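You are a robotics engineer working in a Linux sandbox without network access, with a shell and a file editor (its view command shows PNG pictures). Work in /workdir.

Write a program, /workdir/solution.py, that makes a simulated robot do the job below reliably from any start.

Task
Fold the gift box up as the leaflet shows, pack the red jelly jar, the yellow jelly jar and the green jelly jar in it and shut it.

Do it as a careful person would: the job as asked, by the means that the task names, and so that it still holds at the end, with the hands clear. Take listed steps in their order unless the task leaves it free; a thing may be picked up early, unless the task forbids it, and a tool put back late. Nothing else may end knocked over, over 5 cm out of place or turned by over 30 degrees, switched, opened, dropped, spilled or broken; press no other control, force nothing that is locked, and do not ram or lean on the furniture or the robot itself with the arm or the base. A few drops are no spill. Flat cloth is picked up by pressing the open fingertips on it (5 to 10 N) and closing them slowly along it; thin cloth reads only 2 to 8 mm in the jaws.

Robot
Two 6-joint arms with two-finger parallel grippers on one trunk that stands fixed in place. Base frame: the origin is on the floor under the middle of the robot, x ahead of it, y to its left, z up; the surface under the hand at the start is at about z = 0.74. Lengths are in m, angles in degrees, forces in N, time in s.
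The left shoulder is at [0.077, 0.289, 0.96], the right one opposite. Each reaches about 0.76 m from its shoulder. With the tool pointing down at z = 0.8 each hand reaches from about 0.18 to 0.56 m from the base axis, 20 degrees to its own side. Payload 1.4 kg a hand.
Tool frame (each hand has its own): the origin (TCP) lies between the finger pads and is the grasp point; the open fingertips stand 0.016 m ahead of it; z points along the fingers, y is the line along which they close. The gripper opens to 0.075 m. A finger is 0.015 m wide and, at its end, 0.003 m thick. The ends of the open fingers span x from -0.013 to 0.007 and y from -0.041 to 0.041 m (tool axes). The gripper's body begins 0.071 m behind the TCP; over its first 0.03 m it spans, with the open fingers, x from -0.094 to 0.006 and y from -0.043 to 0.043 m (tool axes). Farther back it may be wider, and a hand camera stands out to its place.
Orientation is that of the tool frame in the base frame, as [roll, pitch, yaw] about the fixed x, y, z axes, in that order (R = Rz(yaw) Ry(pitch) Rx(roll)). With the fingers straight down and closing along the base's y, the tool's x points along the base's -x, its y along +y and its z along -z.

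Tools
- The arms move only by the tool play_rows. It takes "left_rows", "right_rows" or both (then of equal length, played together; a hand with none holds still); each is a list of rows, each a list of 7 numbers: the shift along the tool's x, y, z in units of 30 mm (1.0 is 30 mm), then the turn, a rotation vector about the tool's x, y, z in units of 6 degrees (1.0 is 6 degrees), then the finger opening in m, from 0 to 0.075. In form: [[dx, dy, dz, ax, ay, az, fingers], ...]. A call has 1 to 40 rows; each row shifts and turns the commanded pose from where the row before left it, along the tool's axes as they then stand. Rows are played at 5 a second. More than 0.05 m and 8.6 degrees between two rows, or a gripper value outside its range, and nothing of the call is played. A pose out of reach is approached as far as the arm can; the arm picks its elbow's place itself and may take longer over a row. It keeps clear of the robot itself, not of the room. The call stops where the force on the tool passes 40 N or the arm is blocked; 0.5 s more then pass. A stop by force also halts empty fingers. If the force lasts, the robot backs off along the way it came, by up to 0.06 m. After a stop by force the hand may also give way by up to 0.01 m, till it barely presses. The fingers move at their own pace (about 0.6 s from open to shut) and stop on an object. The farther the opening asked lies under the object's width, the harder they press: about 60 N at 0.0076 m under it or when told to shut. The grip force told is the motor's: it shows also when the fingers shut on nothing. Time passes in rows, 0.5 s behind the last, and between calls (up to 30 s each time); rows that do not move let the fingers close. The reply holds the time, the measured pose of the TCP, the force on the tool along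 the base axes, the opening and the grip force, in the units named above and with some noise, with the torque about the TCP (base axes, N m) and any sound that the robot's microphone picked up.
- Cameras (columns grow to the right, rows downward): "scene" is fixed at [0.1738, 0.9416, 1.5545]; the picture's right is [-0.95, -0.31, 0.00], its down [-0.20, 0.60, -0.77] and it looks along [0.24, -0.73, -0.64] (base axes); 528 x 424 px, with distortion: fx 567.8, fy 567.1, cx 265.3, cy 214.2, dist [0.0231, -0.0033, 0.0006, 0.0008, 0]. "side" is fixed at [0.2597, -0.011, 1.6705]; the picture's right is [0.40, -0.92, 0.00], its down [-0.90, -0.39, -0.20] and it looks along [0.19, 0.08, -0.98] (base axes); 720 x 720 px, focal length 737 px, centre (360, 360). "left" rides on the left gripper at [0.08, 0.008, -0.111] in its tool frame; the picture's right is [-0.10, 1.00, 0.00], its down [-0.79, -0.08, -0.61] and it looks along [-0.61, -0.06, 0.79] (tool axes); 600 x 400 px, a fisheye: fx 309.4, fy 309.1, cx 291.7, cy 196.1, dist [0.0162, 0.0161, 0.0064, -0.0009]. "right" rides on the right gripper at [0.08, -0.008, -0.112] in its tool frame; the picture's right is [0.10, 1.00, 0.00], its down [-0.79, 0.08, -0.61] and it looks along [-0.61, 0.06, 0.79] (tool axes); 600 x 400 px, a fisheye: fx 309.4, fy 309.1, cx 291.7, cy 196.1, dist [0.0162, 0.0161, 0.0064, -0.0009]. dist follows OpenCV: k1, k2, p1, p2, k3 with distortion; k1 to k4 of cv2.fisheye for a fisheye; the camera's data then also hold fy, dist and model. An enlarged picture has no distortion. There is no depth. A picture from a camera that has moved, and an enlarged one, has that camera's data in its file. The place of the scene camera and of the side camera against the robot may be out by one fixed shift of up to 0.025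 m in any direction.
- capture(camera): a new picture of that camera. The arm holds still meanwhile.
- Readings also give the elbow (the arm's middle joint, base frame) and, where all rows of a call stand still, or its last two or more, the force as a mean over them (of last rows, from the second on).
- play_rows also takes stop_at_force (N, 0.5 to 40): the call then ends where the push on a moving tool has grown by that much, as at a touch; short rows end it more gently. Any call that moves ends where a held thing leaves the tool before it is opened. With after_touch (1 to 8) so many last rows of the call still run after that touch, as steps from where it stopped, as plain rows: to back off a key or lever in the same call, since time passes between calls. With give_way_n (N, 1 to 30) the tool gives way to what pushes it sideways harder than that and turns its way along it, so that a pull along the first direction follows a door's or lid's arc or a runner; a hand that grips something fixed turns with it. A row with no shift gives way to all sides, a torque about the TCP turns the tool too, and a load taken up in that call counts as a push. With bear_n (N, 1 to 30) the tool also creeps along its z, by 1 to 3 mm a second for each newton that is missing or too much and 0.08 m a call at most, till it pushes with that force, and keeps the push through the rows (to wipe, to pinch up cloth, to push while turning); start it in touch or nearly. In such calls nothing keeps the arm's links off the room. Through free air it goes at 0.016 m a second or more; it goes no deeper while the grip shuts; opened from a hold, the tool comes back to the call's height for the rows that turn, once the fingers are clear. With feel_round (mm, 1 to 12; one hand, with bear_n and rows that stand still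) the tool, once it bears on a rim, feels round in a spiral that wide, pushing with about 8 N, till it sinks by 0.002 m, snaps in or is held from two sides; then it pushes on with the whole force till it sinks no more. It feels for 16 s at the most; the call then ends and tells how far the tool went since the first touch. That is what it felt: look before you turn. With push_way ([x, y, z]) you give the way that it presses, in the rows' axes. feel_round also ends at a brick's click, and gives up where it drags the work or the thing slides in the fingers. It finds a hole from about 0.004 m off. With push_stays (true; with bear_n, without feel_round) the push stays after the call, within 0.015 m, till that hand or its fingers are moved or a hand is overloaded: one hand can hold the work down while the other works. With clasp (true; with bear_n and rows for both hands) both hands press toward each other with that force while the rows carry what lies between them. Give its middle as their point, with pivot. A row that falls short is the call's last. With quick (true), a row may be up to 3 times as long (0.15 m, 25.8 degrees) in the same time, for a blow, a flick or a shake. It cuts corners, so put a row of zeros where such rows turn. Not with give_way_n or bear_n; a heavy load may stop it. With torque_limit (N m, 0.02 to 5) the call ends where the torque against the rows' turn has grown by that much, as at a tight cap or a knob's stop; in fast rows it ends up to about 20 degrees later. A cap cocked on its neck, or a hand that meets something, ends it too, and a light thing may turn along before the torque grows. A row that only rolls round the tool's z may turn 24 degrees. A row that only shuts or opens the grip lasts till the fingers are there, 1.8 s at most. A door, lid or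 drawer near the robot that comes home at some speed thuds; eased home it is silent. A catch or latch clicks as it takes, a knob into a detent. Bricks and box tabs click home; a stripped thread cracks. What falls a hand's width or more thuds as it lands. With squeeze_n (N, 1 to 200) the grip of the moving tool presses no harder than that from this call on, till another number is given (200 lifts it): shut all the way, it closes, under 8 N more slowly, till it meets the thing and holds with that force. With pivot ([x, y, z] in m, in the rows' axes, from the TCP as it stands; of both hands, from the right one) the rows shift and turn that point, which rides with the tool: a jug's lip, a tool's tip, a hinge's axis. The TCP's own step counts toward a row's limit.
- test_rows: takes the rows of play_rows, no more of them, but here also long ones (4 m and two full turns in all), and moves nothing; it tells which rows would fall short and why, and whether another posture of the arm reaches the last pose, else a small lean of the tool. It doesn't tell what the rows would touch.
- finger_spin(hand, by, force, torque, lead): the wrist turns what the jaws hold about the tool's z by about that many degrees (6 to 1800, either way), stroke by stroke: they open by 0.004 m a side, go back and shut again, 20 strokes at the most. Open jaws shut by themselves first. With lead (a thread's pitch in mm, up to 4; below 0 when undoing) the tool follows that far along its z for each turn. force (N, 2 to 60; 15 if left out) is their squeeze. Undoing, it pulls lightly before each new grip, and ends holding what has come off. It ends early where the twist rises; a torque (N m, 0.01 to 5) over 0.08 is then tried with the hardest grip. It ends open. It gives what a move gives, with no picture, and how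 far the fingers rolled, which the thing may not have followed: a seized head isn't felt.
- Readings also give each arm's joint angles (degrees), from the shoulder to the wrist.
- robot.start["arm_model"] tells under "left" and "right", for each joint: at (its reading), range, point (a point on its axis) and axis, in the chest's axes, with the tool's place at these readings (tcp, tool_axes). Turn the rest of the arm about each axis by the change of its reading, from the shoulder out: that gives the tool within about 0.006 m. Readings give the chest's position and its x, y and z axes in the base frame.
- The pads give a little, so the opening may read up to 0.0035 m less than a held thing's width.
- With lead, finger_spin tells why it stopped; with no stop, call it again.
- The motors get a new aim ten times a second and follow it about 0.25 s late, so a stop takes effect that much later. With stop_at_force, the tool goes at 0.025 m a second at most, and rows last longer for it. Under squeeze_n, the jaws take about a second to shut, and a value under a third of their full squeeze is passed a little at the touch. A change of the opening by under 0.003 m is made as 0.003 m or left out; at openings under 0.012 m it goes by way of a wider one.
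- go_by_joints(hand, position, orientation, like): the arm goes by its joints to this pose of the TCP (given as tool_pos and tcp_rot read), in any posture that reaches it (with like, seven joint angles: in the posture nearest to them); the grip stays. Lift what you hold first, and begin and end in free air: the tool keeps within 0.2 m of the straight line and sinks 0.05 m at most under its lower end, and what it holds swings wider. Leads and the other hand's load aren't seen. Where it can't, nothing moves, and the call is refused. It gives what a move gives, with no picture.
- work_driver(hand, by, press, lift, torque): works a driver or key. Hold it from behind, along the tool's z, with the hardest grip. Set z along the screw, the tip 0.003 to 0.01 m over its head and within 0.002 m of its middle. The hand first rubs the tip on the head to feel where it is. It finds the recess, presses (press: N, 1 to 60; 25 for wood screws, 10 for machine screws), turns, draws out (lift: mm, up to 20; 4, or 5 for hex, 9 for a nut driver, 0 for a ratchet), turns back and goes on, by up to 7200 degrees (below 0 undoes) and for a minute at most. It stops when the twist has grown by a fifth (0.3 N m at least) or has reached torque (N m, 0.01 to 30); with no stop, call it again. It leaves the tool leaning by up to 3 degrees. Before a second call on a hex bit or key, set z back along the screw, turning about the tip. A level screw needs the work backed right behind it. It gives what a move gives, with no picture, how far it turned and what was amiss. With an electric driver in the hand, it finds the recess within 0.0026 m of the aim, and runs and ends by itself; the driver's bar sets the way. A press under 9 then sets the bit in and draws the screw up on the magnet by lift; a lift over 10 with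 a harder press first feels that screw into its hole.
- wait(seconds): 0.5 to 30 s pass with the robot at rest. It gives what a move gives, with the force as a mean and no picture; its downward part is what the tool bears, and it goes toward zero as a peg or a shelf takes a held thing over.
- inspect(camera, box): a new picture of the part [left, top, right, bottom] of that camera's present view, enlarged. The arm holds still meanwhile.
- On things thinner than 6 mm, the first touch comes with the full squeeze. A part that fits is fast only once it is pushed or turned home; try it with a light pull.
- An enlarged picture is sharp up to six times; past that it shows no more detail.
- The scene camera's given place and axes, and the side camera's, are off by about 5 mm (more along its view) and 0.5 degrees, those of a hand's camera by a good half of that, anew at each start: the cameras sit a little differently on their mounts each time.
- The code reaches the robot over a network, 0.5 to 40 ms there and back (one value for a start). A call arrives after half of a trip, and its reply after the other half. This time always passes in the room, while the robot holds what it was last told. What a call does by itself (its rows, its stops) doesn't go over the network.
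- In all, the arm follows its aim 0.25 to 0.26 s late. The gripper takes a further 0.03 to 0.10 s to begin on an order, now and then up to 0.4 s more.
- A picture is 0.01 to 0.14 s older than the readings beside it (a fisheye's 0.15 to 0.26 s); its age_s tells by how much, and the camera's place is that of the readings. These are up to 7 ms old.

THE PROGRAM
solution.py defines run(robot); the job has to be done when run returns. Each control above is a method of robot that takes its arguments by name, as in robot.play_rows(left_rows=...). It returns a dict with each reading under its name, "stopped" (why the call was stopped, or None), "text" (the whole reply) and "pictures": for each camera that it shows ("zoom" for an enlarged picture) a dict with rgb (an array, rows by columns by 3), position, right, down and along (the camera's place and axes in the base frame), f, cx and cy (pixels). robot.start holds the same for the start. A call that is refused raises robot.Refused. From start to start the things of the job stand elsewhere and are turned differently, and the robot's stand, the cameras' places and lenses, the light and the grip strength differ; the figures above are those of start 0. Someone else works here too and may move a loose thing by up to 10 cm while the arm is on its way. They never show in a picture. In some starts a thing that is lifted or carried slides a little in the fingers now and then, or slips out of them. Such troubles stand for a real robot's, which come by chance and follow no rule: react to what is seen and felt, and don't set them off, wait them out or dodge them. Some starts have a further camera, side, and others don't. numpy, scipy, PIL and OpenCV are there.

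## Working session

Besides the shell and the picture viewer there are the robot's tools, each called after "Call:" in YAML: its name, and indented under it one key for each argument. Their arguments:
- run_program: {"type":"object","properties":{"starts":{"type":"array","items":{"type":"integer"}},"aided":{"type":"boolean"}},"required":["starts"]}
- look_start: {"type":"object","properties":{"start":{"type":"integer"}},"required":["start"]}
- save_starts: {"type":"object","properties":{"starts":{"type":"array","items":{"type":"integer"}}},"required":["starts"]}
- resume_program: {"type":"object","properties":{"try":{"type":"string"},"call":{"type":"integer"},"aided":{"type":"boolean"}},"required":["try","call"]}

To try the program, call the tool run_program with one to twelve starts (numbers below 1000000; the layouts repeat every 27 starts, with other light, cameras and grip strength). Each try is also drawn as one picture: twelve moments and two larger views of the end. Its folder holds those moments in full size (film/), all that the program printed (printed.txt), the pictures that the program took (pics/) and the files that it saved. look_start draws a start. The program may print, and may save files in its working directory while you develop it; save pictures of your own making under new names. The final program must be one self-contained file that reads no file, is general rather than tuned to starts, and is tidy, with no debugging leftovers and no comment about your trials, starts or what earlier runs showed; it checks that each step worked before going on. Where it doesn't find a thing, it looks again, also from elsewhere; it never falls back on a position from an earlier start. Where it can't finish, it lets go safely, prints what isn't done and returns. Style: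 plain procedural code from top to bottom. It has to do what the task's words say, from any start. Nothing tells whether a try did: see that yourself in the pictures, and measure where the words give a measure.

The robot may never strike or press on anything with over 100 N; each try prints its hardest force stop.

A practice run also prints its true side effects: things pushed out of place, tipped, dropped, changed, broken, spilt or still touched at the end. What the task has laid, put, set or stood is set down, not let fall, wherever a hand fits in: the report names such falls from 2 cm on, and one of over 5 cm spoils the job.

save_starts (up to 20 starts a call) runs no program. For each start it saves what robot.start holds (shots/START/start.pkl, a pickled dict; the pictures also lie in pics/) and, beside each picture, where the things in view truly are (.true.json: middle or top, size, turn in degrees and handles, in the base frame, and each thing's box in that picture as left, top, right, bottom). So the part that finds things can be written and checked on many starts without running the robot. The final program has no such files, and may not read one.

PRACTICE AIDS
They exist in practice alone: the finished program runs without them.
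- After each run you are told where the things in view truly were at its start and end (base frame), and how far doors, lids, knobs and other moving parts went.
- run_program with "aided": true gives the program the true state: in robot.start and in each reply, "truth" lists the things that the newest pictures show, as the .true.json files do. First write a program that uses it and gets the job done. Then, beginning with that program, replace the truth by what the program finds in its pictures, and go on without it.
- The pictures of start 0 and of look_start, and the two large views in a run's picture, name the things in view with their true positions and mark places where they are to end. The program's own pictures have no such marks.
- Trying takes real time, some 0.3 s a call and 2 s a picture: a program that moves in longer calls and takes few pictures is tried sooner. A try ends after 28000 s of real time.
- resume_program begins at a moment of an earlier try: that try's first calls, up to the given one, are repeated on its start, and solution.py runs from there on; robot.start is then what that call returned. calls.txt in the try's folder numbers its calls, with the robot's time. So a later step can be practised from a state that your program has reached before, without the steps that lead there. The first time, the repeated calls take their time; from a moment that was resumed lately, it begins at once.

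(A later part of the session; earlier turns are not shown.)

Call:
run_program:
  starts: [102,107,110,111,112,115,116,117,119,121]

```text
start 102: the program ran to its end; ended at 1106 s after 580 calls; force stops 0; side effects: none; picture: runs/122_start102/film.png
truly, at the start (base frame, m): gift box middle [0.443, 0.162, 0.741], turned -80.0 degrees; red jelly jar middle [0.374, -0.12, 0.761], turned 40.0 degrees; gift box inside top [0.447, 0.162, 0.742], turned -80.0 degrees; yellow jelly jar middle [0.363, -0.228, 0.761], turned -114.0 degrees; green jelly jar middle [0.595, -0.233, 0.761], turned 6.0 degrees; gift box right front ear middle [0.384, 0.039, 0.741], turned to -0.0 degrees (shut 90.0, open 0.0); gift box front wall middle [0.365, 0.148, 0.741], turned to 0.0 degrees (shut 90.0, open 0.0); gift box right outer wall middle [0.463, 0.043, 0.741], turned to -0.0 degrees (shut 90.0, open 0.0); gift box right wall top middle [0.468, 0.012, 0.741], turned to -0.0 degrees (shut 90.0, open 0.0); gift box left front ear middle [0.347, 0.257, 0.741], turned to -0.0 degrees (shut 90.0, open 0.0); gift box right inner wall middle [0.474, -0.018, 0.741], turned to -0.0 degrees (shut 90.0, open 0.0); gift box right back ear middle [0.539, 0.066, 0.741], turned to 0.0 degrees (shut 90.0, open 0.0); gift box left outer wall middle [0.423, 0.28, 0.741], turned to -0.0 degrees (shut 90.0, open 0.0); gift box back wall middle [0.522, 0.175, 0.741], turned to -0.0 degrees (shut 90.0, open 0.0); gift box left wall top middle [0.418, 0.311, 0.741], turned to -0.0 degrees (shut 90.0, open 0.0); gift box left back ear middle [0.502, 0.284, 0.741], turned to 0.0 degrees (shut 90.0, open 0.0)
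truly, at the end (base frame, m): gift box middle [0.398, 0.046, 0.741], turned -87.0 degrees; red jelly jar middle [0.394, 0.092, 0.763], turned 104.0 degrees; gift box inside top [0.402, 0.046, 0.742], turned -87.0 degrees; yellow jelly jar middle [0.395, 0.048, 0.763], turned -79.0 degrees; green jelly jar middle [0.4, 0.0, 0.763], turned 92.0 degrees; gift box left wall top middle [0.394, 0.135, 0.799], turned to 89.1 degrees (shut 90.0, open 0.0); gift box left front ear middle [0.365, 0.133, 0.769], turned to 89.4 degrees (shut 90.0, open 0.0); gift box left outer wall middle [0.394, 0.137, 0.77], turned to 89.5 degrees (shut 90.0, open 0.0); gift box left inner wall middle [0.394, 0.132, 0.771], turned to 90.2 degrees (shut 90.0, open 0.0); gift box left lid wing middle [0.394, 0.125, 0.776], turned to 99.0 degrees (shut 90.0, open 0.0); gift box left back ear middle [0.422, 0.136, 0.768], turned to 89.5 degrees (shut 90.0, open 0.0); gift box right wall top middle [0.402, -0.043, 0.799], turned to 89.4 degrees (shut 90.0, open 0.0); gift box right front ear middle [0.373, -0.044, 0.769], turned to 89.4 degrees (shut 90.0, open 0.0); gift box lid middle [0.398, 0.046, 0.797], turned to 91.1 degrees (shut 90.0, open 0.0); gift box front wall middle [0.347, 0.044, 0.77], turned to 89.1 degrees (shut 90.0, open 0.0); gift box right outer wall middle [0.402, -0.045, 0.77], turned to 89.5 degrees (shut 90.0, open 0.0)
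truly, parts that move: gift box right front ear turns from 90 (shut) to 0 (open) degrees: -0 at the start, -19.6 to 166.5 on the way, 89.4 at the end; gift box front wall turns from 90 (shut) to 0 (open) degrees: 0 at the start, 0 to 146.3 on the way, 89.1 at the end; gift box right outer wall turns from 90 (shut) to 0 (open) degrees: -0 at the start, -0.1 to 89.9 on the way, 89.5 at the end; gift box right wall top turns from 90 (shut) to 0 (open) degrees: -0 at the start, -0.2 to 100.2 on the way, 89.4 at the end; gift box left front ear turns from 90 (shut) to 0 (open) degrees: -0 at the start, -19.6 to 167.2 on the way, 89.4 at the end; gift box right inner wall turns from 90 (shut) to 0 (open) degrees: -0 at the start, -0 to 98.3 on the way, 89.9 at the end; gift box right back ear turns from 90 (shut) to 0 (open) degrees: 0 at the start, -18.2 to 161.1 on the way, 89.5 at the end; gift box left outer wall turns from 90 (shut) to 0 (open) degrees: -0 at the start, -0.1 to 90.1 on the way, 89.5 at the end
The box is folded, packed and shut.

start 107: the program ran to its end; ended at 1116 s after 579 calls; force stops 0; side effects: none; picture: runs/122_start107/film.png
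truly, at the start (base frame, m): gift box middle [0.438, 0.107, 0.741], turned 45.0 degrees; red jelly jar middle [0.297, -0.134, 0.761], turned -21.0 degrees; gift box inside top [0.435, 0.11, 0.742], turned 45.0 degrees; yellow jelly jar middle [0.401, -0.128, 0.761], turned -118.0 degrees; green jelly jar middle [0.334, -0.242, 0.761], turned 156.0 degrees; gift box left back ear middle [0.305, 0.084, 0.741], turned to -0.0 degrees (shut 90.0, open 0.0); gift box left lid wing middle [0.252, 0.147, 0.741], turned to -0.0 degrees (shut 90.0, open 0.0); gift box back wall middle [0.382, 0.164, 0.741], turned to 0.0 degrees (shut 90.0, open 0.0); gift box lid middle [0.326, 0.22, 0.741], turned to -0.0 degrees (shut 90.0, open 0.0); gift box left outer wall middle [0.353, 0.022, 0.741], turned to 0.0 degrees (shut 90.0, open 0.0); gift box left wall top middle [0.331, 0.0, 0.741], turned to -0.0 degrees (shut 90.0, open 0.0); gift box tuck flap middle [0.273, 0.273, 0.741], turned to 0.0 degrees (shut 90.0, open 0.0); gift box left inner wall middle [0.309, -0.021, 0.741], turned to -0.0 degrees (shut 90.0, open 0.0); gift box right lid wing middle [0.399, 0.294, 0.741], turned to -0.0 degrees (shut 90.0, open 0.0); gift box right back ear middle [0.461, 0.241, 0.741], turned to -0.0 degrees (shut 90.0, open 0.0); gift box left front ear middle [0.415, -0.027, 0.741], turned to -0.0 degrees (shut 90.0, open 0.0)
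truly, at the end (base frame, m): gift box middle [0.401, 0.039, 0.741], turned -89.0 degrees; red jelly jar middle [0.399, 0.085, 0.763], turned -8.0 degrees; gift box inside top [0.405, 0.039, 0.742], turned -89.0 degrees; yellow jelly jar middle [0.397, 0.043, 0.763], turned -58.0 degrees; green jelly jar middle [0.4, -0.008, 0.763], turned -125.0 degrees; gift box left wall top middle [0.4, 0.128, 0.799], turned to 87.7 degrees (shut 90.0, open 0.0); gift box left front ear middle [0.371, 0.127, 0.769], turned to 89.4 degrees (shut 90.0, open 0.0); gift box left outer wall middle [0.4, 0.13, 0.77], turned to 89.5 degrees (shut 90.0, open 0.0); gift box left inner wall middle [0.4, 0.125, 0.771], turned to 91.5 degrees (shut 90.0, open 0.0); gift box left lid wing middle [0.4, 0.118, 0.776], turned to 99.1 degrees (shut 90.0, open 0.0); gift box left back ear middle [0.428, 0.128, 0.768], turned to 89.5 degrees (shut 90.0, open 0.0); gift box right wall top middle [0.403, -0.05, 0.799], turned to 90.2 degrees (shut 90.0, open 0.0); gift box right front ear middle [0.374, -0.05, 0.769], turned to 89.4 degrees (shut 90.0, open 0.0); cross bar middle [0.358, 0.739, 0.748], turned 0.0 degrees; gift box lid middle [0.401, 0.039, 0.797], turned to 91.1 degrees (shut 90.0, open 0.0); gift box right outer wall middle [0.403, -0.052, 0.77], turned to 89.5 degrees (shut 90.0, open 0.0)
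truly, parts that move: gift box left back ear turns from 90 (shut) to 0 (open) degrees: -0 at the start, -19.3 to 171.7 on the way, 89.5 at the end; gift box left lid wing turns from 90 (shut) to 0 (open) degrees: -0 at the start, -0 to 172 on the way, 99.1 at the end; gift box back wall turns from 90 (shut) to 0 (open) degrees: 0 at the start, -0.1 to 149.1 on the way, 91.3 at the end; gift box lid turns from 90 (shut) to 0 (open) degrees: -0 at the start, -42 to 91.1 on the way, 91.1 at the end; gift box left outer wall turns from 90 (shut) to 0 (open) degrees: 0 at the start, -0.1 to 90 on the way, 89.5 at the end; gift box left wall top turns from 90 (shut) to 0 (open) degrees: -0 at the start, -0 to 99.7 on the way, 87.7 at the end; gift box tuck flap turns from 90 (shut) to 0 (open) degrees: 0 at the start, 0 to 114.1 on the way, 88.5 at the end; gift box left inner wall turns from 90 (shut) to 0 (open) degrees: -0 at the start, -0 to 107.7 on the way, 91.5 at the end
Trying again, as a move was cut short (stopped in row 4 (right hand): the held thing left the tool; the commanded pose is now the measured one).
The box is folded, packed and shut.

start 110: the program ran to its end; ended at 1034 s after 533 calls; force stops 0; side effects: none; picture: runs/122_start110/film.png
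truly, at the start (base frame, m): gift box middle [0.489, 0.045, 0.741], turned 70.0 degrees; red jelly jar middle [0.46, -0.271, 0.761], turned -155.0 degrees; gift box inside top [0.485, 0.046, 0.742], turned 70.0 degrees; yellow jelly jar middle [0.662, -0.293, 0.761], turned 63.0 degrees; green jelly jar middle [0.675, -0.205, 0.761], turned 89.0 degrees; gift box lid middle [0.339, 0.099, 0.741], turned to -0.0 degrees (shut 90.0, open 0.0); gift box tuck flap middle [0.268, 0.125, 0.741], turned to 0.0 degrees (shut 90.0, open 0.0); gift box left lid wing middle [0.303, 0.002, 0.741], turned to -0.0 degrees (shut 90.0, open 0.0); gift box back wall middle [0.413, 0.072, 0.741], turned to -0.0 degrees (shut 90.0, open 0.0); gift box right lid wing middle [0.374, 0.197, 0.741], turned to -0.0 degrees (shut 90.0, open 0.0); gift box left back ear middle [0.377, -0.033, 0.741], turned to -0.0 degrees (shut 90.0, open 0.0); gift box left inner wall middle [0.426, -0.126, 0.741], turned to -0.0 degrees (shut 90.0, open 0.0); gift box right back ear middle [0.453, 0.175, 0.741], turned to -0.0 degrees (shut 90.0, open 0.0); gift box left wall top middle [0.437, -0.098, 0.741], turned to -0.0 degrees (shut 90.0, open 0.0); gift box left outer wall middle [0.448, -0.068, 0.741], turned to 0.0 degrees (shut 90.0, open 0.0); gift box right outer wall middle [0.53, 0.157, 0.741], turned to -0.0 degrees (shut 90.0, open 0.0)
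truly, at the end (base frame, m): gift box middle [0.406, 0.041, 0.741], turned -89.0 degrees; red jelly jar middle [0.405, 0.088, 0.763], turned -67.0 degrees; gift box inside top [0.41, 0.041, 0.742], turned -89.0 degrees; yellow jelly jar middle [0.404, 0.045, 0.763], turned 154.0 degrees; green jelly jar middle [0.406, -0.004, 0.763], turned 172.0 degrees; gift box left wall top middle [0.404, 0.129, 0.799], turned to 89.1 degrees (shut 90.0, open 0.0); gift box left front ear middle [0.375, 0.128, 0.769], turned to 89.4 degrees (shut 90.0, open 0.0); gift box left outer wall middle [0.404, 0.132, 0.77], turned to 89.5 degrees (shut 90.0, open 0.0); gift box left inner wall middle [0.404, 0.126, 0.771], turned to 90.1 degrees (shut 90.0, open 0.0); gift box left lid wing middle [0.404, 0.12, 0.776], turned to 97.6 degrees (shut 90.0, open 0.0); gift box left back ear middle [0.432, 0.13, 0.768], turned to 89.5 degrees (shut 90.0, open 0.0); gift box right wall top middle [0.408, -0.048, 0.799], turned to 88.7 degrees (shut 90.0, open 0.0); cross bar middle [0.458, 0.689, 0.748], turned 0.0 degrees; gift box right front ear middle [0.379, -0.049, 0.769], turned to 89.4 degrees (shut 90.0, open 0.0); gift box right outer wall middle [0.408, -0.05, 0.77], turned to 89.5 degrees (shut 90.0, open 0.0); gift box lid middle [0.406, 0.041, 0.797], turned to 91.1 degrees (shut 90.0, open 0.0)
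truly, parts that move: gift box lid turns from 90 (shut) to 0 (open) degrees: -0 at the start, -42.5 to 91.1 on the way, 91.1 at the end; gift box tuck flap turns from 90 (shut) to 0 (open) degrees: 0 at the start, 0 to 114.1 on the way, 88.5 at the end; gift box left lid wing turns from 90 (shut) to 0 (open) degrees: -0 at the start, -0 to 169.9 on the way, 97.6 at the end; gift box back wall turns from 90 (shut) to 0 (open) degrees: -0 at the start, -0.1 to 148.9 on the way, 91.3 at the end; gift box right lid wing turns from 90 (shut) to 0 (open) degrees: -0 at the start, -0.2 to 172 on the way, 99.1 at the end; gift box left back ear turns from 90 (shut) to 0 (open) degrees: -0 at the start, -18.7 to 164.4 on the way, 89.5 at the end; gift box left inner wall turns from 90 (shut) to 0 (open) degrees: -0 at the start, -0.1 to 106.1 on the way, 90.1 at the end; gift box right back ear turns from 90 (shut) to 0 (open) degrees: -0 at the start, -18.7 to 165.1 on the way, 89.5 at the end
The box is folded, packed and shut.

start 111: the program ran to its end; ended at 1138 s after 590 calls; force stops 0; side effects: none; picture: runs/122_start111/film.png
truly, at the start (base frame, m): gift box middle [0.362, 0.104, 0.741], turned -14.0 degrees; red jelly jar middle [0.741, -0.065, 0.761], turned 86.0 degrees; gift box inside top [0.363, 0.108, 0.742], turned -14.0 degrees; yellow jelly jar middle [0.594, 0.031, 0.761], turned 106.0 degrees; green jelly jar middle [0.42, -0.099, 0.761], turned -164.0 degrees; gift box left outer wall middle [0.245, 0.134, 0.741], turned to 0.0 degrees (shut 90.0, open 0.0); gift box left wall top middle [0.215, 0.142, 0.741], turned to -0.0 degrees (shut 90.0, open 0.0); gift box left front ear middle [0.235, 0.056, 0.741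], turned to -0.0 degrees (shut 90.0, open 0.0); gift box left inner wall middle [0.185, 0.149, 0.741], turned to -0.0 degrees (shut 90.0, open 0.0); gift box left back ear middle [0.274, 0.208, 0.741], turned to -0.0 degrees (shut 90.0, open 0.0); gift box front wall middle [0.342, 0.027, 0.741], turned to -0.0 degrees (shut 90.0, open 0.0); gift box back wall middle [0.381, 0.182, 0.741], turned to 0.0 degrees (shut 90.0, open 0.0); gift box left lid wing middle [0.3, 0.285, 0.741], turned to -0.0 degrees (shut 90.0, open 0.0); gift box lid middle [0.401, 0.258, 0.741], turned to -0.0 degrees (shut 90.0, open 0.0); gift box right front ear middle [0.449, 0.001, 0.741], turned to -0.0 degrees (shut 90.0, open 0.0); gift box right outer wall middle [0.478, 0.075, 0.741], turned to 0.0 degrees (shut 90.0, open 0.0)
truly, at the end (base frame, m): gift box middle [0.42, 0.041, 0.741], turned -88.0 degrees; red jelly jar middle [0.418, 0.088, 0.763], turned 129.0 degrees; gift box inside top [0.424, 0.041, 0.742], turned -88.0 degrees; yellow jelly jar middle [0.42, 0.044, 0.763], turned 168.0 degrees; green jelly jar middle [0.422, -0.003, 0.763], turned -100.0 degrees; gift box left wall top middle [0.417, 0.129, 0.799], turned to 89.3 degrees (shut 90.0, open 0.0); gift box left front ear middle [0.388, 0.128, 0.769], turned to 89.5 degrees (shut 90.0, open 0.0); gift box left outer wall middle [0.417, 0.132, 0.77], turned to 89.5 degrees (shut 90.0, open 0.0); gift box left inner wall middle [0.417, 0.126, 0.771], turned to 90.0 degrees (shut 90.0, open 0.0); gift box left lid wing middle [0.417, 0.12, 0.776], turned to 99.1 degrees (shut 90.0, open 0.0); gift box left back ear middle [0.445, 0.13, 0.768], turned to 89.5 degrees (shut 90.0, open 0.0); gift box right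 wall top middle [0.423, -0.048, 0.799], turned to 91.0 degrees (shut 90.0, open 0.0); gift box right front ear middle [0.394, -0.049, 0.769], turned to 89.5 degrees (shut 90.0, open 0.0); gift box right outer wall middle [0.423, -0.05, 0.77], turned to 89.5 degrees (shut 90.0, open 0.0); gift box right inner wall middle [0.423, -0.045, 0.771], turned to 88.3 degrees (shut 90.0, open 0.0); gift box lid middle [0.42, 0.041, 0.797], turned to 91.1 degrees (shut 90.0, open 0.0)
truly, parts that move: gift box left outer wall turns from 90 (shut) to 0 (open) degrees: 0 at the start, 0 to 90 on the way, 89.5 at the end; gift box left wall top turns from 90 (shut) to 0 (open) degrees: -0 at the start, -0 to 100.4 on the way, 89.3 at the end; gift box left front ear turns from 90 (shut) to 0 (open) degrees: -0 at the start, -25.5 to 168 on the way, 89.5 at the end; gift box left inner wall turns from 90 (shut) to 0 (open) degrees: -0 at the start, -0 to 109.2 on the way, 90 at the end; gift box left back ear turns from 90 (shut) to 0 (open) degrees: -0 at the start, -16.5 to 167.7 on the way, 89.5 at the end; gift box front wall turns from 90 (shut) to 0 (open) degrees: -0 at the start, -0 to 148.4 on the way, 89.1 at the end; gift box back wall turns from 90 (shut) to 0 (open) degrees: 0 at the start, -0.1 to 148.2 on the way, 91.3 at the end; gift box left lid wing turns from 90 (shut) to 0 (open) degrees: -0 at the start, -0 to 172 on the way, 99.1 at the end
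The box is folded, packed and shut.

start 112: the program ran to its end; ended at 1204 s after 618 calls; force stops 0; side effects: none; picture: runs/122_start112/film.png
truly, at the start (base frame, m): gift box middle [0.389, -0.029, 0.741], turned -40.0 degrees; red jelly jar middle [0.326, -0.259, 0.761], turned 175.0 degrees; gift box inside top [0.392, -0.026, 0.742], turned -40.0 degrees; yellow jelly jar middle [0.422, -0.205, 0.761], turned 176.0 degrees; green jelly jar middle [0.387, -0.308, 0.761], turned 79.0 degrees; gift box left outer wall middle [0.298, 0.049, 0.741], turned to 0.0 degrees (shut 90.0, open 0.0); gift box left wall top middle [0.274, 0.069, 0.741], turned to -0.0 degrees (shut 90.0, open 0.0); gift box left front ear middle [0.254, -0.017, 0.741], turned to -0.0 degrees (shut 90.0, open 0.0); gift box left inner wall middle [0.251, 0.089, 0.741], turned to -0.0 degrees (shut 90.0, open 0.0); gift box left back ear middle [0.356, 0.103, 0.741], turned to 0.0 degrees (shut 90.0, open 0.0); gift box front wall middle [0.338, -0.09, 0.741], turned to 0.0 degrees (shut 90.0, open 0.0); gift box right front ear middle [0.423, -0.16, 0.741], turned to 0.2 degrees (shut 90.0, open 0.0); gift box back wall middle [0.441, 0.032, 0.741], turned to -0.0 degrees (shut 90.0, open 0.0); gift box left lid wing middle [0.414, 0.16, 0.741], turned to -0.0 degrees (shut 90.0, open 0.0); gift box right outer wall middle [0.481, -0.106, 0.741], turned to -0.0 degrees (shut 90.0, open 0.0); gift box lid middle [0.492, 0.092, 0.741], turned to 0.1 degrees (shut 90.0, open 0.0)
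truly, at the end (base frame, m): gift box middle [0.405, 0.039, 0.741], turned -90.0 degrees; red jelly jar middle [0.402, 0.088, 0.763], turned -154.0 degrees; yellow jelly jar middle [0.402, 0.041, 0.763], turned -110.0 degrees; gift box left wall top middle [0.405, 0.128, 0.799], turned to 88.1 degrees (shut 90.0, open 0.0); gift box left front ear middle [0.375, 0.127, 0.769], turned to 89.4 degrees (shut 90.0, open 0.0); cross bar middle [0.408, 0.639, 0.748], turned 0.0 degrees; gift box left outer wall middle [0.405, 0.13, 0.77], turned to 89.5 degrees (shut 90.0, open 0.0); gift box left inner wall middle [0.405, 0.125, 0.771], turned to 91.2 degrees (shut 90.0, open 0.0); gift box left lid wing middle [0.404, 0.118, 0.776], turned to 99.2 degrees (shut 90.0, open 0.0); gift box right wall top middle [0.405, -0.05, 0.799], turned to 89.8 degrees (shut 90.0, open 0.0); gift box right front ear middle [0.376, -0.05, 0.769], turned to 89.4 degrees (shut 90.0, open 0.0); gift box right outer wall middle [0.405, -0.052, 0.77], turned to 89.5 degrees (shut 90.0, open 0.0); gift box lid middle [0.405, 0.039, 0.797], turned to 91.1 degrees (shut 90.0, open 0.0); gift box front wall middle [0.353, 0.039, 0.77], turned to 89.1 degrees (shut 90.0, open 0.0); gift box tuck flap middle [0.355, 0.039, 0.769], turned to 88.5 degrees (shut 90.0, open 0.0); gift box right inner wall middle [0.405, -0.047, 0.771], turned to 89.5 degrees (shut 90.0, open 0.0)
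truly, parts that move: gift box left outer wall turns from 90 (shut) to 0 (open) degrees: 0 at the start, 0 to 90.3 on the way, 89.5 at the end; gift box left wall top turns from 90 (shut) to 0 (open) degrees: -0 at the start, -0.1 to 100.2 on the way, 88.1 at the end; gift box left front ear turns from 90 (shut) to 0 (open) degrees: -0 at the start, -26.2 to 167.9 on the way, 89.4 at the end; gift box left inner wall turns from 90 (shut) to 0 (open) degrees: -0 at the start, -0.1 to 104.1 on the way, 91.2 at the end; gift box left back ear turns from 90 (shut) to 0 (open) degrees: 0 at the start, -14.4 to 171.5 on the way, 89.5 at the end; gift box front wall turns from 90 (shut) to 0 (open) degrees: 0 at the start, 0 to 148.6 on the way, 89.1 at the end; gift box right front ear turns from 90 (shut) to 0 (open) degrees: 0.2 at the start, -26.2 to 167.5 on the way, 89.4 at the end; gift box back wall turns from 90 (shut) to 0 (open) degrees: -0 at the start, -0.3 to 147.6 on the way, 91.3 at the end
Trying again, as the right hand missed the red jar.
The box is folded, packed and shut.

start 115: the program ran to its end; ended at 1089 s after 554 calls; force stops 0; side effects: none; picture: runs/122_start115/film.png
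truly, at the start (base frame, m): gift box middle [0.503, 0.073, 0.741], turned 0.0 degrees; red jelly jar middle [0.437, -0.158, 0.761], turned -177.0 degrees; gift box inside top [0.503, 0.077, 0.742], turned 0.0 degrees; yellow jelly jar middle [0.372, -0.193, 0.761], turned -75.0 degrees; green jelly jar middle [0.565, -0.156, 0.761], turned 11.0 degrees; gift box left inner wall middle [0.321, 0.073, 0.741], turned to -0.0 degrees (shut 90.0, open 0.0); gift box left wall top middle [0.352, 0.073, 0.741], turned to -0.0 degrees (shut 90.0, open 0.0); gift box left back ear middle [0.393, 0.151, 0.741], turned to -0.0 degrees (shut 90.0, open 0.0); gift box left outer wall middle [0.383, 0.073, 0.741], turned to 0.0 degrees (shut 90.0, open 0.0); gift box left lid wing middle [0.4, 0.233, 0.741], turned to -0.0 degrees (shut 90.0, open 0.0); gift box left front ear middle [0.392, -0.005, 0.741], turned to -0.0 degrees (shut 90.0, open 0.0); gift box back wall middle [0.503, 0.153, 0.741], turned to 0.0 degrees (shut 90.0, open 0.0); gift box lid middle [0.504, 0.232, 0.741], turned to -0.0 degrees (shut 90.0, open 0.0); gift box front wall middle [0.503, -0.007, 0.741], turned to -0.0 degrees (shut 90.0, open 0.0); gift box tuck flap middle [0.504, 0.307, 0.741], turned to 0.0 degrees (shut 90.0, open 0.0); gift box right back ear middle [0.614, 0.151, 0.741], turned to -0.0 degrees (shut 90.0, open 0.0)
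truly, at the end (base frame, m): gift box middle [0.412, 0.043, 0.741], turned -86.0 degrees; red jelly jar middle [0.409, 0.087, 0.763], turned -104.0 degrees; gift box inside top [0.416, 0.043, 0.742], turned -86.0 degrees; yellow jelly jar middle [0.413, 0.043, 0.763], turned -46.0 degrees; green jelly jar middle [0.415, -0.006, 0.763], turned 88.0 degrees; gift box left wall top middle [0.407, 0.131, 0.799], turned to 88.5 degrees (shut 90.0, open 0.0); gift box left front ear middle [0.377, 0.129, 0.769], turned to 89.4 degrees (shut 90.0, open 0.0); gift box left outer wall middle [0.406, 0.133, 0.77], turned to 89.5 degrees (shut 90.0, open 0.0); gift box left inner wall middle [0.407, 0.128, 0.771], turned to 90.8 degrees (shut 90.0, open 0.0); gift box left lid wing middle [0.407, 0.122, 0.776], turned to 99.1 degrees (shut 90.0, open 0.0); gift box left back ear middle [0.435, 0.133, 0.768], turned to 89.5 degrees (shut 90.0, open 0.0); cross bar middle [0.408, 0.689, 0.748], turned 0.0 degrees; gift box right wall top middle [0.418, -0.046, 0.799], turned to 90.8 degrees (shut 90.0, open 0.0); gift box right front ear middle [0.388, -0.048, 0.769], turned to 89.4 degrees (shut 90.0, open 0.0); gift box lid middle [0.412, 0.043, 0.797], turned to 91.1 degrees (shut 90.0, open 0.0); gift box front wall middle [0.361, 0.039, 0.77], turned to 89.1 degrees (shut 90.0, open 0.0)
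truly, parts that move: gift box left inner wall turns from 90 (shut) to 0 (open) degrees: -0 at the start, -0 to 107 on the way, 90.8 at the end; gift box left wall top turns from 90 (shut) to 0 (open) degrees: -0 at the start, -0.1 to 100.4 on the way, 88.5 at the end; gift box left back ear turns from 90 (shut) to 0 (open) degrees: -0 at the start, -20.7 to 169.3 on the way, 89.5 at the end; gift box left outer wall turns from 90 (shut) to 0 (open) degrees: 0 at the start, 0 to 89.9 on the way, 89.5 at the end; gift box left lid wing turns from 90 (shut) to 0 (open) degrees: -0 at the start, -0 to 172 on the way, 99.1 at the end; gift box left front ear turns from 90 (shut) to 0 (open) degrees: -0 at the start, -24.2 to 168.2 on the way, 89.4 at the end; gift box back wall turns from 90 (shut) to 0 (open) degrees: 0 at the start, -0.2 to 149.6 on the way, 91.3 at the end; gift box lid turns from 90 (shut) to 0 (open) degrees: -0 at the start, -40.7 to 91.1 on the way, 91.1 at the end
The box is folded, packed and shut.

start 116: the program ran to its end; ended at 1102 s after 578 calls; force stops 0; side effects: none; picture: runs/122_start116/film.png
truly, at the start (base frame, m): gift box middle [0.453, 0.211, 0.741], turned -128.0 degrees; red jelly jar middle [0.635, -0.211, 0.761], turned 118.0 degrees; gift box inside top [0.456, 0.208, 0.742], turned -128.0 degrees; yellow jelly jar middle [0.415, -0.117, 0.761], turned -56.0 degrees; green jelly jar middle [0.49, -0.012, 0.761], turned 32.0 degrees; gift box right front ear middle [0.323, 0.171, 0.741], turned to -0.0 degrees (shut 90.0, open 0.0); gift box front wall middle [0.39, 0.259, 0.741], turned to -0.0 degrees (shut 90.0, open 0.0); gift box right outer wall middle [0.38, 0.116, 0.741],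 turned to 0.0 degrees (shut 90.0, open 0.0); gift box right wall top middle [0.361, 0.091, 0.741], turned to 0.0 degrees (shut 90.0, open 0.0); gift box right inner wall middle [0.342, 0.066, 0.741], turned to 0.0 degrees (shut 90.0, open 0.0); gift box right back ear middle [0.448, 0.075, 0.741], turned to 0.0 degrees (shut 90.0, open 0.0); gift box left front ear middle [0.458, 0.346, 0.741], turned to -0.0 degrees (shut 90.0, open 0.0); gift box back wall middle [0.516, 0.162, 0.741], turned to 0.0 degrees (shut 90.0, open 0.0); gift box left outer wall middle [0.526, 0.306, 0.741], turned to 0.0 degrees (shut 90.0, open 0.0); gift box right lid wing middle [0.516, 0.031, 0.741], turned to 0.8 degrees (shut 90.0, open 0.0); gift box left wall top middle [0.545, 0.331, 0.741], turned to -0.0 degrees (shut 90.0, open 0.0)
truly, at the end (base frame, m): gift box middle [0.426, 0.044, 0.741], turned -88.0 degrees; red jelly jar middle [0.425, 0.087, 0.763], turned -144.0 degrees; gift box inside top [0.43, 0.044, 0.742], turned -88.0 degrees; yellow jelly jar middle [0.429, 0.044, 0.763], turned 7.0 degrees; green jelly jar middle [0.426, -0.002, 0.763], turned 74.0 degrees; gift box left wall top middle [0.423, 0.132, 0.799], turned to 90.1 degrees (shut 90.0, open 0.0); gift box left front ear middle [0.394, 0.131, 0.769], turned to 89.4 degrees (shut 90.0, open 0.0); gift box left outer wall middle [0.423, 0.135, 0.77], turned to 89.5 degrees (shut 90.0, open 0.0); gift box left inner wall middle [0.423, 0.13, 0.771], turned to 89.2 degrees (shut 90.0, open 0.0); gift box left lid wing middle [0.423, 0.123, 0.776], turned to 99.0 degrees (shut 90.0, open 0.0); gift box left back ear middle [0.451, 0.133, 0.768], turned to 89.5 degrees (shut 90.0, open 0.0); gift box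 right wall top middle [0.428, -0.045, 0.799], turned to 91.2 degrees (shut 90.0, open 0.0); gift box right front ear middle [0.399, -0.046, 0.769], turned to 89.4 degrees (shut 90.0, open 0.0); gift box lid middle [0.425, 0.044, 0.797], turned to 91.1 degrees (shut 90.0, open 0.0); gift box front wall middle [0.374, 0.042, 0.77], turned to 89.1 degrees (shut 90.0, open 0.0); gift box tuck flap middle [0.376, 0.042, 0.769], turned to 88.5 degrees (shut 90.0, open 0.0)
truly, parts that move: gift box right front ear turns from 90 (shut) to 0 (open) degrees: -0 at the start, -18.5 to 167 on the way, 89.4 at the end; gift box front wall turns from 90 (shut) to 0 (open) degrees: -0 at the start, -0 to 146 on the way, 89.1 at the end; gift box right outer wall turns from 90 (shut) to 0 (open) degrees: 0 at the start, -1.8 to 89.7 on the way, 89.5 at the end; gift box right wall top turns from 90 (shut) to 0 (open) degrees: 0 at the start, 0 to 100.3 on the way, 91.2 at the end; gift box right inner wall turns from 90 (shut) to 0 (open) degrees: 0 at the start, 0 to 106.1 on the way, 88.1 at the end; gift box right back ear turns from 90 (shut) to 0 (open) degrees: 0 at the start, -20.5 to 152.7 on the way, 89.5 at the end; gift box left front ear turns from 90 (shut) to 0 (open) degrees: -0 at the start, -18.5 to 168.4 on the way, 89.4 at the end; gift box back wall turns from 90 (shut) to 0 (open) degrees: 0 at the start, -0.1 to 149.5 on the way, 91.3 at the end
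The box is folded, packed and shut.

start 117: the program ran to its end; ended at 1122 s after 595 calls; force stops 0; side effects: none; picture: runs/122_start117/film.png
truly, at the start (base frame, m): gift box middle [0.379, 0.145, 0.741], turned -155.0 degrees; red jelly jar middle [0.3, -0.249, 0.761], turned 52.0 degrees; gift box inside top [0.38, 0.141, 0.742], turned -155.0 degrees; yellow jelly jar middle [0.554, -0.2, 0.761], turned 36.0 degrees; green jelly jar middle [0.393, -0.223, 0.761], turned 120.0 degrees; gift box right outer wall middle [0.27, 0.095, 0.741], turned to -0.0 degrees (shut 90.0, open 0.0); gift box right front ear middle [0.245, 0.17, 0.741], turned to -0.0 degrees (shut 90.0, open 0.0); gift box right wall top middle [0.241, 0.081, 0.741], turned to -0.0 degrees (shut 90.0, open 0.0); gift box right back ear middle [0.311, 0.027, 0.741], turned to -0.0 degrees (shut 90.0, open 0.0); gift box front wall middle [0.345, 0.217, 0.741], turned to -0.0 degrees (shut 90.0, open 0.0); gift box right inner wall middle [0.213, 0.069, 0.741], turned to -0.0 degrees (shut 90.0, open 0.0); gift box back wall middle [0.412, 0.072, 0.741], turned to -0.0 degrees (shut 90.0, open 0.0); gift box right lid wing middle [0.351, -0.044, 0.741], turned to -0.0 degrees (shut 90.0, open 0.0); gift box tuck flap middle [0.477, -0.068, 0.741], turned to 0.0 degrees (shut 90.0, open 0.0); gift box lid middle [0.445, 0.001, 0.741], turned to -0.0 degrees (shut 90.0, open 0.0); gift box left outer wall middle [0.487, 0.195, 0.741], turned to 0.0 degrees (shut 90.0, open 0.0)
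truly, at the end (base frame, m): gift box middle [0.4, 0.035, 0.741], turned -88.0 degrees; red jelly jar middle [0.398, 0.084, 0.763], turned 57.0 degrees; gift box inside top [0.404, 0.035, 0.742], turned -88.0 degrees; yellow jelly jar middle [0.399, 0.042, 0.763], turned 117.0 degrees; green jelly jar middle [0.4, -0.008, 0.763], turned -161.0 degrees; gift box left wall top middle [0.397, 0.124, 0.799], turned to 88.6 degrees (shut 90.0, open 0.0); gift box left front ear middle [0.368, 0.123, 0.769], turned to 89.5 degrees (shut 90.0, open 0.0); gift box left outer wall middle [0.397, 0.126, 0.77], turned to 89.5 degrees (shut 90.0, open 0.0); gift box left inner wall middle [0.397, 0.121, 0.771], turned to 90.6 degrees (shut 90.0, open 0.0); gift box left lid wing middle [0.397, 0.114, 0.776], turned to 98.9 degrees (shut 90.0, open 0.0); gift box left back ear middle [0.425, 0.125, 0.768], turned to 89.5 degrees (shut 90.0, open 0.0); cross bar middle [0.358, 0.689, 0.748], turned 0.0 degrees; gift box right wall top middle [0.402, -0.053, 0.799], turned to 88.1 degrees (shut 90.0, open 0.0); gift box right front ear middle [0.373, -0.054, 0.769], turned to 89.4 degrees (shut 90.0, open 0.0); gift box right outer wall middle [0.402, -0.056, 0.77], turned to 89.5 degrees (shut 90.0, open 0.0); gift box right inner wall middle [0.402, -0.051, 0.771], turned to 91.1 degrees (shut 90.0, open 0.0)
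truly, parts that move: gift box right outer wall turns from 90 (shut) to 0 (open) degrees: -0 at the start, -0.4 to 90 on the way, 89.5 at the end; gift box right front ear turns from 90 (shut) to 0 (open) degrees: -0 at the start, -25.4 to 166.3 on the way, 89.4 at the end; gift box right wall top turns from 90 (shut) to 0 (open) degrees: -0 at the start, -0 to 100.2 on the way, 88.1 at the end; gift box right back ear turns from 90 (shut) to 0 (open) degrees: -0 at the start, -14.8 to 166.7 on the way, 89.5 at the end; gift box front wall turns from 90 (shut) to 0 (open) degrees: -0 at the start, -0 to 148.3 on the way, 89.1 at the end; gift box right inner wall turns from 90 (shut) to 0 (open) degrees: -0 at the start, -0 to 107.9 on the way, 91.1 at the end; gift box back wall turns from 90 (shut) to 0 (open) degrees: -0 at the start, -0.2 to 147.8 on the way, 91.3 at the end; gift box right lid wing turns from 90 (shut) to 0 (open) degrees: -0 at the start, -0 to 172 on the way, 99.1 at the end
The box is folded, packed and shut.

start 119: the program ran to its end; ended at 1172 s after 620 calls; force stops 0; side effects: none; picture: runs/122_start119/film.png
truly, at the start (base frame, m): gift box middle [0.465, 0.181, 0.741], turned 164.0 degrees; red jelly jar middle [0.523, -0.084, 0.761], turned -83.0 degrees; gift box inside top [0.464, 0.177, 0.742], turned 164.0 degrees; yellow jelly jar middle [0.508, -0.155, 0.761], turned 30.0 degrees; green jelly jar middle [0.6, -0.157, 0.761], turned -72.0 degrees; gift box right back ear middle [0.337, 0.136, 0.741], turned to -0.0 degrees (shut 90.0, open 0.0); gift box right lid wing middle [0.321, 0.056, 0.741], turned to -0.0 degrees (shut 90.0, open 0.0); gift box right outer wall middle [0.35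, 0.214, 0.741], turned to 0.0 degrees (shut 90.0, open 0.0); gift box right wall top middle [0.32, 0.222, 0.741], turned to -0.0 degrees (shut 90.0, open 0.0); gift box right inner wall middle [0.29, 0.231, 0.741], turned to -0.0 degrees (shut 90.0, open 0.0); gift box back wall middle [0.443, 0.104, 0.741], turned to 0.0 degrees (shut 90.0, open 0.0); gift box lid middle [0.421, 0.028, 0.741], turned to -0.0 degrees (shut 90.0, open 0.0); gift box right front ear middle [0.38, 0.286, 0.741], turned to -0.0 degrees (shut 90.0, open 0.0); gift box tuck flap middle [0.401, -0.045, 0.741], turned to 0.0 degrees (shut 90.0, open 0.0); gift box front wall middle [0.487, 0.257, 0.741], turned to -0.0 degrees (shut 90.0, open 0.0); gift box left back ear middle [0.55, 0.075, 0.741], turned to -0.0 degrees (shut 90.0, open 0.0)
truly, at the end (base frame, m): gift box middle [0.4, 0.038, 0.741], turned -89.0 degrees; red jelly jar middle [0.398, 0.086, 0.763], turned -58.0 degrees; gift box inside top [0.404, 0.038, 0.742], turned -89.0 degrees; yellow jelly jar middle [0.398, 0.041, 0.763], turned 87.0 degrees; green jelly jar middle [0.399, -0.011, 0.763], turned 5.0 degrees; gift box left wall top middle [0.399, 0.127, 0.799], turned to 89.3 degrees (shut 90.0, open 0.0); gift box left front ear middle [0.37, 0.126, 0.769], turned to 89.4 degrees (shut 90.0, open 0.0); gift box left outer wall middle [0.399, 0.129, 0.77], turned to 89.5 degrees (shut 90.0, open 0.0); gift box left inner wall middle [0.399, 0.124, 0.771], turned to 89.9 degrees (shut 90.0, open 0.0); gift box left lid wing middle [0.399, 0.117, 0.776], turned to 99.0 degrees (shut 90.0, open 0.0); gift box left back ear middle [0.427, 0.127, 0.768], turned to 89.5 degrees (shut 90.0, open 0.0); gift box right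 wall top middle [0.402, -0.051, 0.799], turned to 90.7 degrees (shut 90.0, open 0.0); gift box lid middle [0.4, 0.038, 0.797], turned to 91.1 degrees (shut 90.0, open 0.0); gift box right outer wall middle [0.402, -0.053, 0.77], turned to 89.5 degrees (shut 90.0, open 0.0); gift box front wall middle [0.349, 0.037, 0.77], turned to 89.1 degrees (shut 90.0, open 0.0); gift box tuck flap middle [0.351, 0.037, 0.769], turned to 88.5 degrees (shut 90.0, open 0.0)
truly, parts that move: gift box right back ear turns from 90 (shut) to 0 (open) degrees: -0 at the start, -18.9 to 157.8 on the way, 89.5 at the end; gift box right lid wing turns from 90 (shut) to 0 (open) degrees: -0 at the start, -0.4 to 172 on the way, 99 at the end; gift box right outer wall turns from 90 (shut) to 0 (open) degrees: 0 at the start, -1.5 to 89.8 on the way, 89.5 at the end; gift box right wall top turns from 90 (shut) to 0 (open) degrees: -0 at the start, -0 to 100.2 on the way, 90.7 at the end; gift box right inner wall turns from 90 (shut) to 0 (open) degrees: -0 at the start, -0.1 to 107.1 on the way, 88.5 at the end; gift box back wall turns from 90 (shut) to 0 (open) degrees: 0 at the start, -0.2 to 148.9 on the way, 91.3 at the end; gift box lid turns from 90 (shut) to 0 (open) degrees: -0 at the start, -40.3 to 91.1 on the way, 91.1 at the end; gift box right front ear turns from 90 (shut) to 0 (open) degrees: -0 at the start, -13.3 to 166.4 on the way, 89.4 at the end
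The box is folded, packed and shut.

start 121: the program ran to its end; ended at 1039 s after 539 calls; force stops 0; side effects: none; picture: runs/122_start121/film.png
truly, at the start (base frame, m): gift box middle [0.431, 0.096, 0.741], turned -43.0 degrees; red jelly jar middle [0.361, -0.238, 0.761], turned -151.0 degrees; gift box inside top [0.434, 0.099, 0.742], turned -43.0 degrees; yellow jelly jar middle [0.326, -0.147, 0.761], turned -49.0 degrees; green jelly jar middle [0.455, -0.248, 0.761], turned 158.0 degrees; gift box left front ear middle [0.297, 0.114, 0.741], turned to -0.0 degrees (shut 90.0, open 0.0); gift box front wall middle [0.377, 0.038, 0.741], turned to -0.0 degrees (shut 90.0, open 0.0); gift box left outer wall middle [0.343, 0.178, 0.741], turned to 0.0 degrees (shut 90.0, open 0.0); gift box left wall top middle [0.32, 0.199, 0.741], turned to -0.0 degrees (shut 90.0, open 0.0); gift box left inner wall middle [0.298, 0.22, 0.741], turned to -0.0 degrees (shut 90.0, open 0.0); gift box left back ear middle [0.404, 0.229, 0.741], turned to -0.0 degrees (shut 90.0, open 0.0); gift box back wall middle [0.486, 0.154, 0.741], turned to 0.0 degrees (shut 90.0, open 0.0); gift box right front ear middle [0.458, -0.037, 0.741], turned to -0.0 degrees (shut 90.0, open 0.0); gift box right outer wall middle [0.519, 0.014, 0.741], turned to 0.0 degrees (shut 90.0, open 0.0); gift box right wall top middle [0.542, -0.007, 0.741], turned to -0.0 degrees (shut 90.0, open 0.0); gift box left lid wing middle [0.464, 0.284, 0.741], turned to -0.0 degrees (shut 90.0, open 0.0)
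truly, at the end (base frame, m): gift box middle [0.423, 0.039, 0.741], turned -88.0 degrees; red jelly jar middle [0.42, 0.086, 0.763], turned -56.0 degrees; gift box inside top [0.427, 0.039, 0.742], turned -88.0 degrees; yellow jelly jar middle [0.421, 0.043, 0.763], turned -4.0 degrees; green jelly jar middle [0.423, -0.006, 0.763], turned -118.0 degrees; gift box left wall top middle [0.419, 0.127, 0.799], turned to 89.2 degrees (shut 90.0, open 0.0); cross bar middle [0.408, 0.639, 0.748], turned 0.0 degrees; gift box left front ear middle [0.39, 0.126, 0.769], turned to 89.4 degrees (shut 90.0, open 0.0); gift box left outer wall middle [0.419, 0.13, 0.77], turned to 89.5 degrees (shut 90.0, open 0.0); gift box left inner wall middle [0.419, 0.124, 0.771], turned to 90.1 degrees (shut 90.0, open 0.0); gift box left lid wing middle [0.419, 0.118, 0.776], turned to 99.0 degrees (shut 90.0, open 0.0); gift box left back ear middle [0.447, 0.128, 0.768], turned to 89.5 degrees (shut 90.0, open 0.0); gift box right wall top middle [0.426, -0.05, 0.799], turned to 89.7 degrees (shut 90.0, open 0.0); gift box right front ear middle [0.397, -0.051, 0.769], turned to 89.4 degrees (shut 90.0, open 0.0); gift box lid middle [0.423, 0.039, 0.797], turned to 91.1 degrees (shut 90.0, open 0.0); gift box front wall middle [0.371, 0.037, 0.77], turned to 89.1 degrees (shut 90.0, open 0.0)
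truly, parts that move: gift box left front ear turns from 90 (shut) to 0 (open) degrees: -0 at the start, -24.4 to 168.6 on the way, 89.4 at the end; gift box front wall turns from 90 (shut) to 0 (open) degrees: -0 at the start, -0 to 148 on the way, 89.1 at the end; gift box left outer wall turns from 90 (shut) to 0 (open) degrees: 0 at the start, 0 to 90 on the way, 89.5 at the end; gift box left wall top turns from 90 (shut) to 0 (open) degrees: -0 at the start, -0 to 100 on the way, 89.2 at the end; gift box left inner wall turns from 90 (shut) to 0 (open) degrees: -0 at the start, -0 to 105.1 on the way, 90.1 at the end; gift box left back ear turns from 90 (shut) to 0 (open) degrees: -0 at the start, -19.6 to 167.8 on the way, 89.5 at the end; gift box back wall turns from 90 (shut) to 0 (open) degrees: 0 at the start, -0.1 to 149.2 on the way, 91.3 at the end; gift box right front ear turns from 90 (shut) to 0 (open) degrees: -0 at the start, -24.4 to 167.1 on the way, 89.4 at the end
The box is folded, packed and shut.
```

```bash
cd /workdir && cp -r src src_bak6 && cp solution.py old/solution_run122.py && ls runs/122_start107 runs/122_start107/film && python3 - <<'E'
import cv2,glob,numpy as np
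ims=[]
for s in (102,107,110,111,112,115,116,117,119,121):
    im=cv2.imread('runs/122_start%d/film.png'%s); print(im.shape)
E
```

```text
runs/122_start107:
calls.txt
film
film.png
pics
printed.txt
solution.py

runs/122_start107/film:
00_0s.png
01_41s.png
02_93s.png
03_131s.png
04_185s.png
05_261s.png
06_401s.png
07_552s.png
08_686s.png
09_804s.png
10_994s.png
11_1116s.png
(1000, 1280, 3)
(1000, 1280, 3)
(1000, 1280, 3)
(1000, 1280, 3)
(1000, 1280, 3)
(1000, 1280, 3)
(1000, 1280, 3)
(1000, 1280, 3)
(1000, 1280, 3)
(1000, 1280, 3)
```

View /workdir/runs/122_start107/film.png

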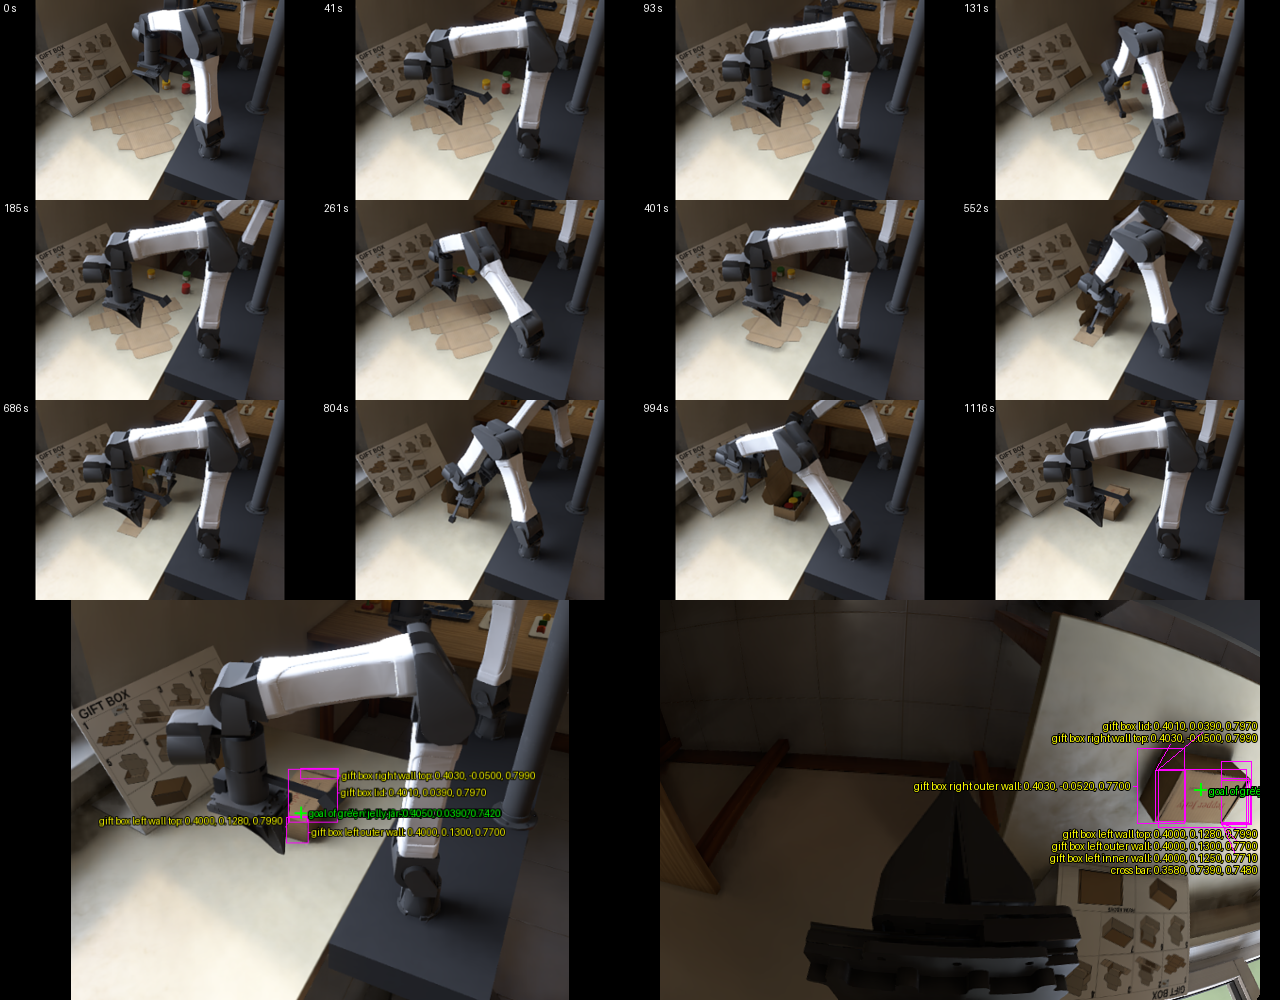

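```bash
cd /workdir && ls runs/122_start107/pics | tail -6 && python3 - <<'E'
import cv2,glob,numpy as np
tiles=[]
for s in (102,107,110,111,112,115,116,117,119,121):
    fs=sorted(glob.glob('runs/122_start%d/pics/*.png'%s)+glob.glob('runs/122_start%d/pics/*.jpg'%s))[-2:]
    for f in fs:
        im=cv2.imread(f); im=im[60:280,160:440].copy()
        im=np.clip(im*(150/np.percentile(im,80)),0,255).astype(np.uint8)
        cv2.putText(im,str(s),(4,18),0,0.6,(0,255,255),2); tiles.append(im)
rows=[np.hstack(tiles[i:i+4]) for i in range(0,20,4)]
cv2.imwrite('/tmp/ends.jpg',np.vstack(rows))
E
```

```text
620_right.json
620_right.png
633_left.json
633_left.png
634_right.json
634_right.png
```

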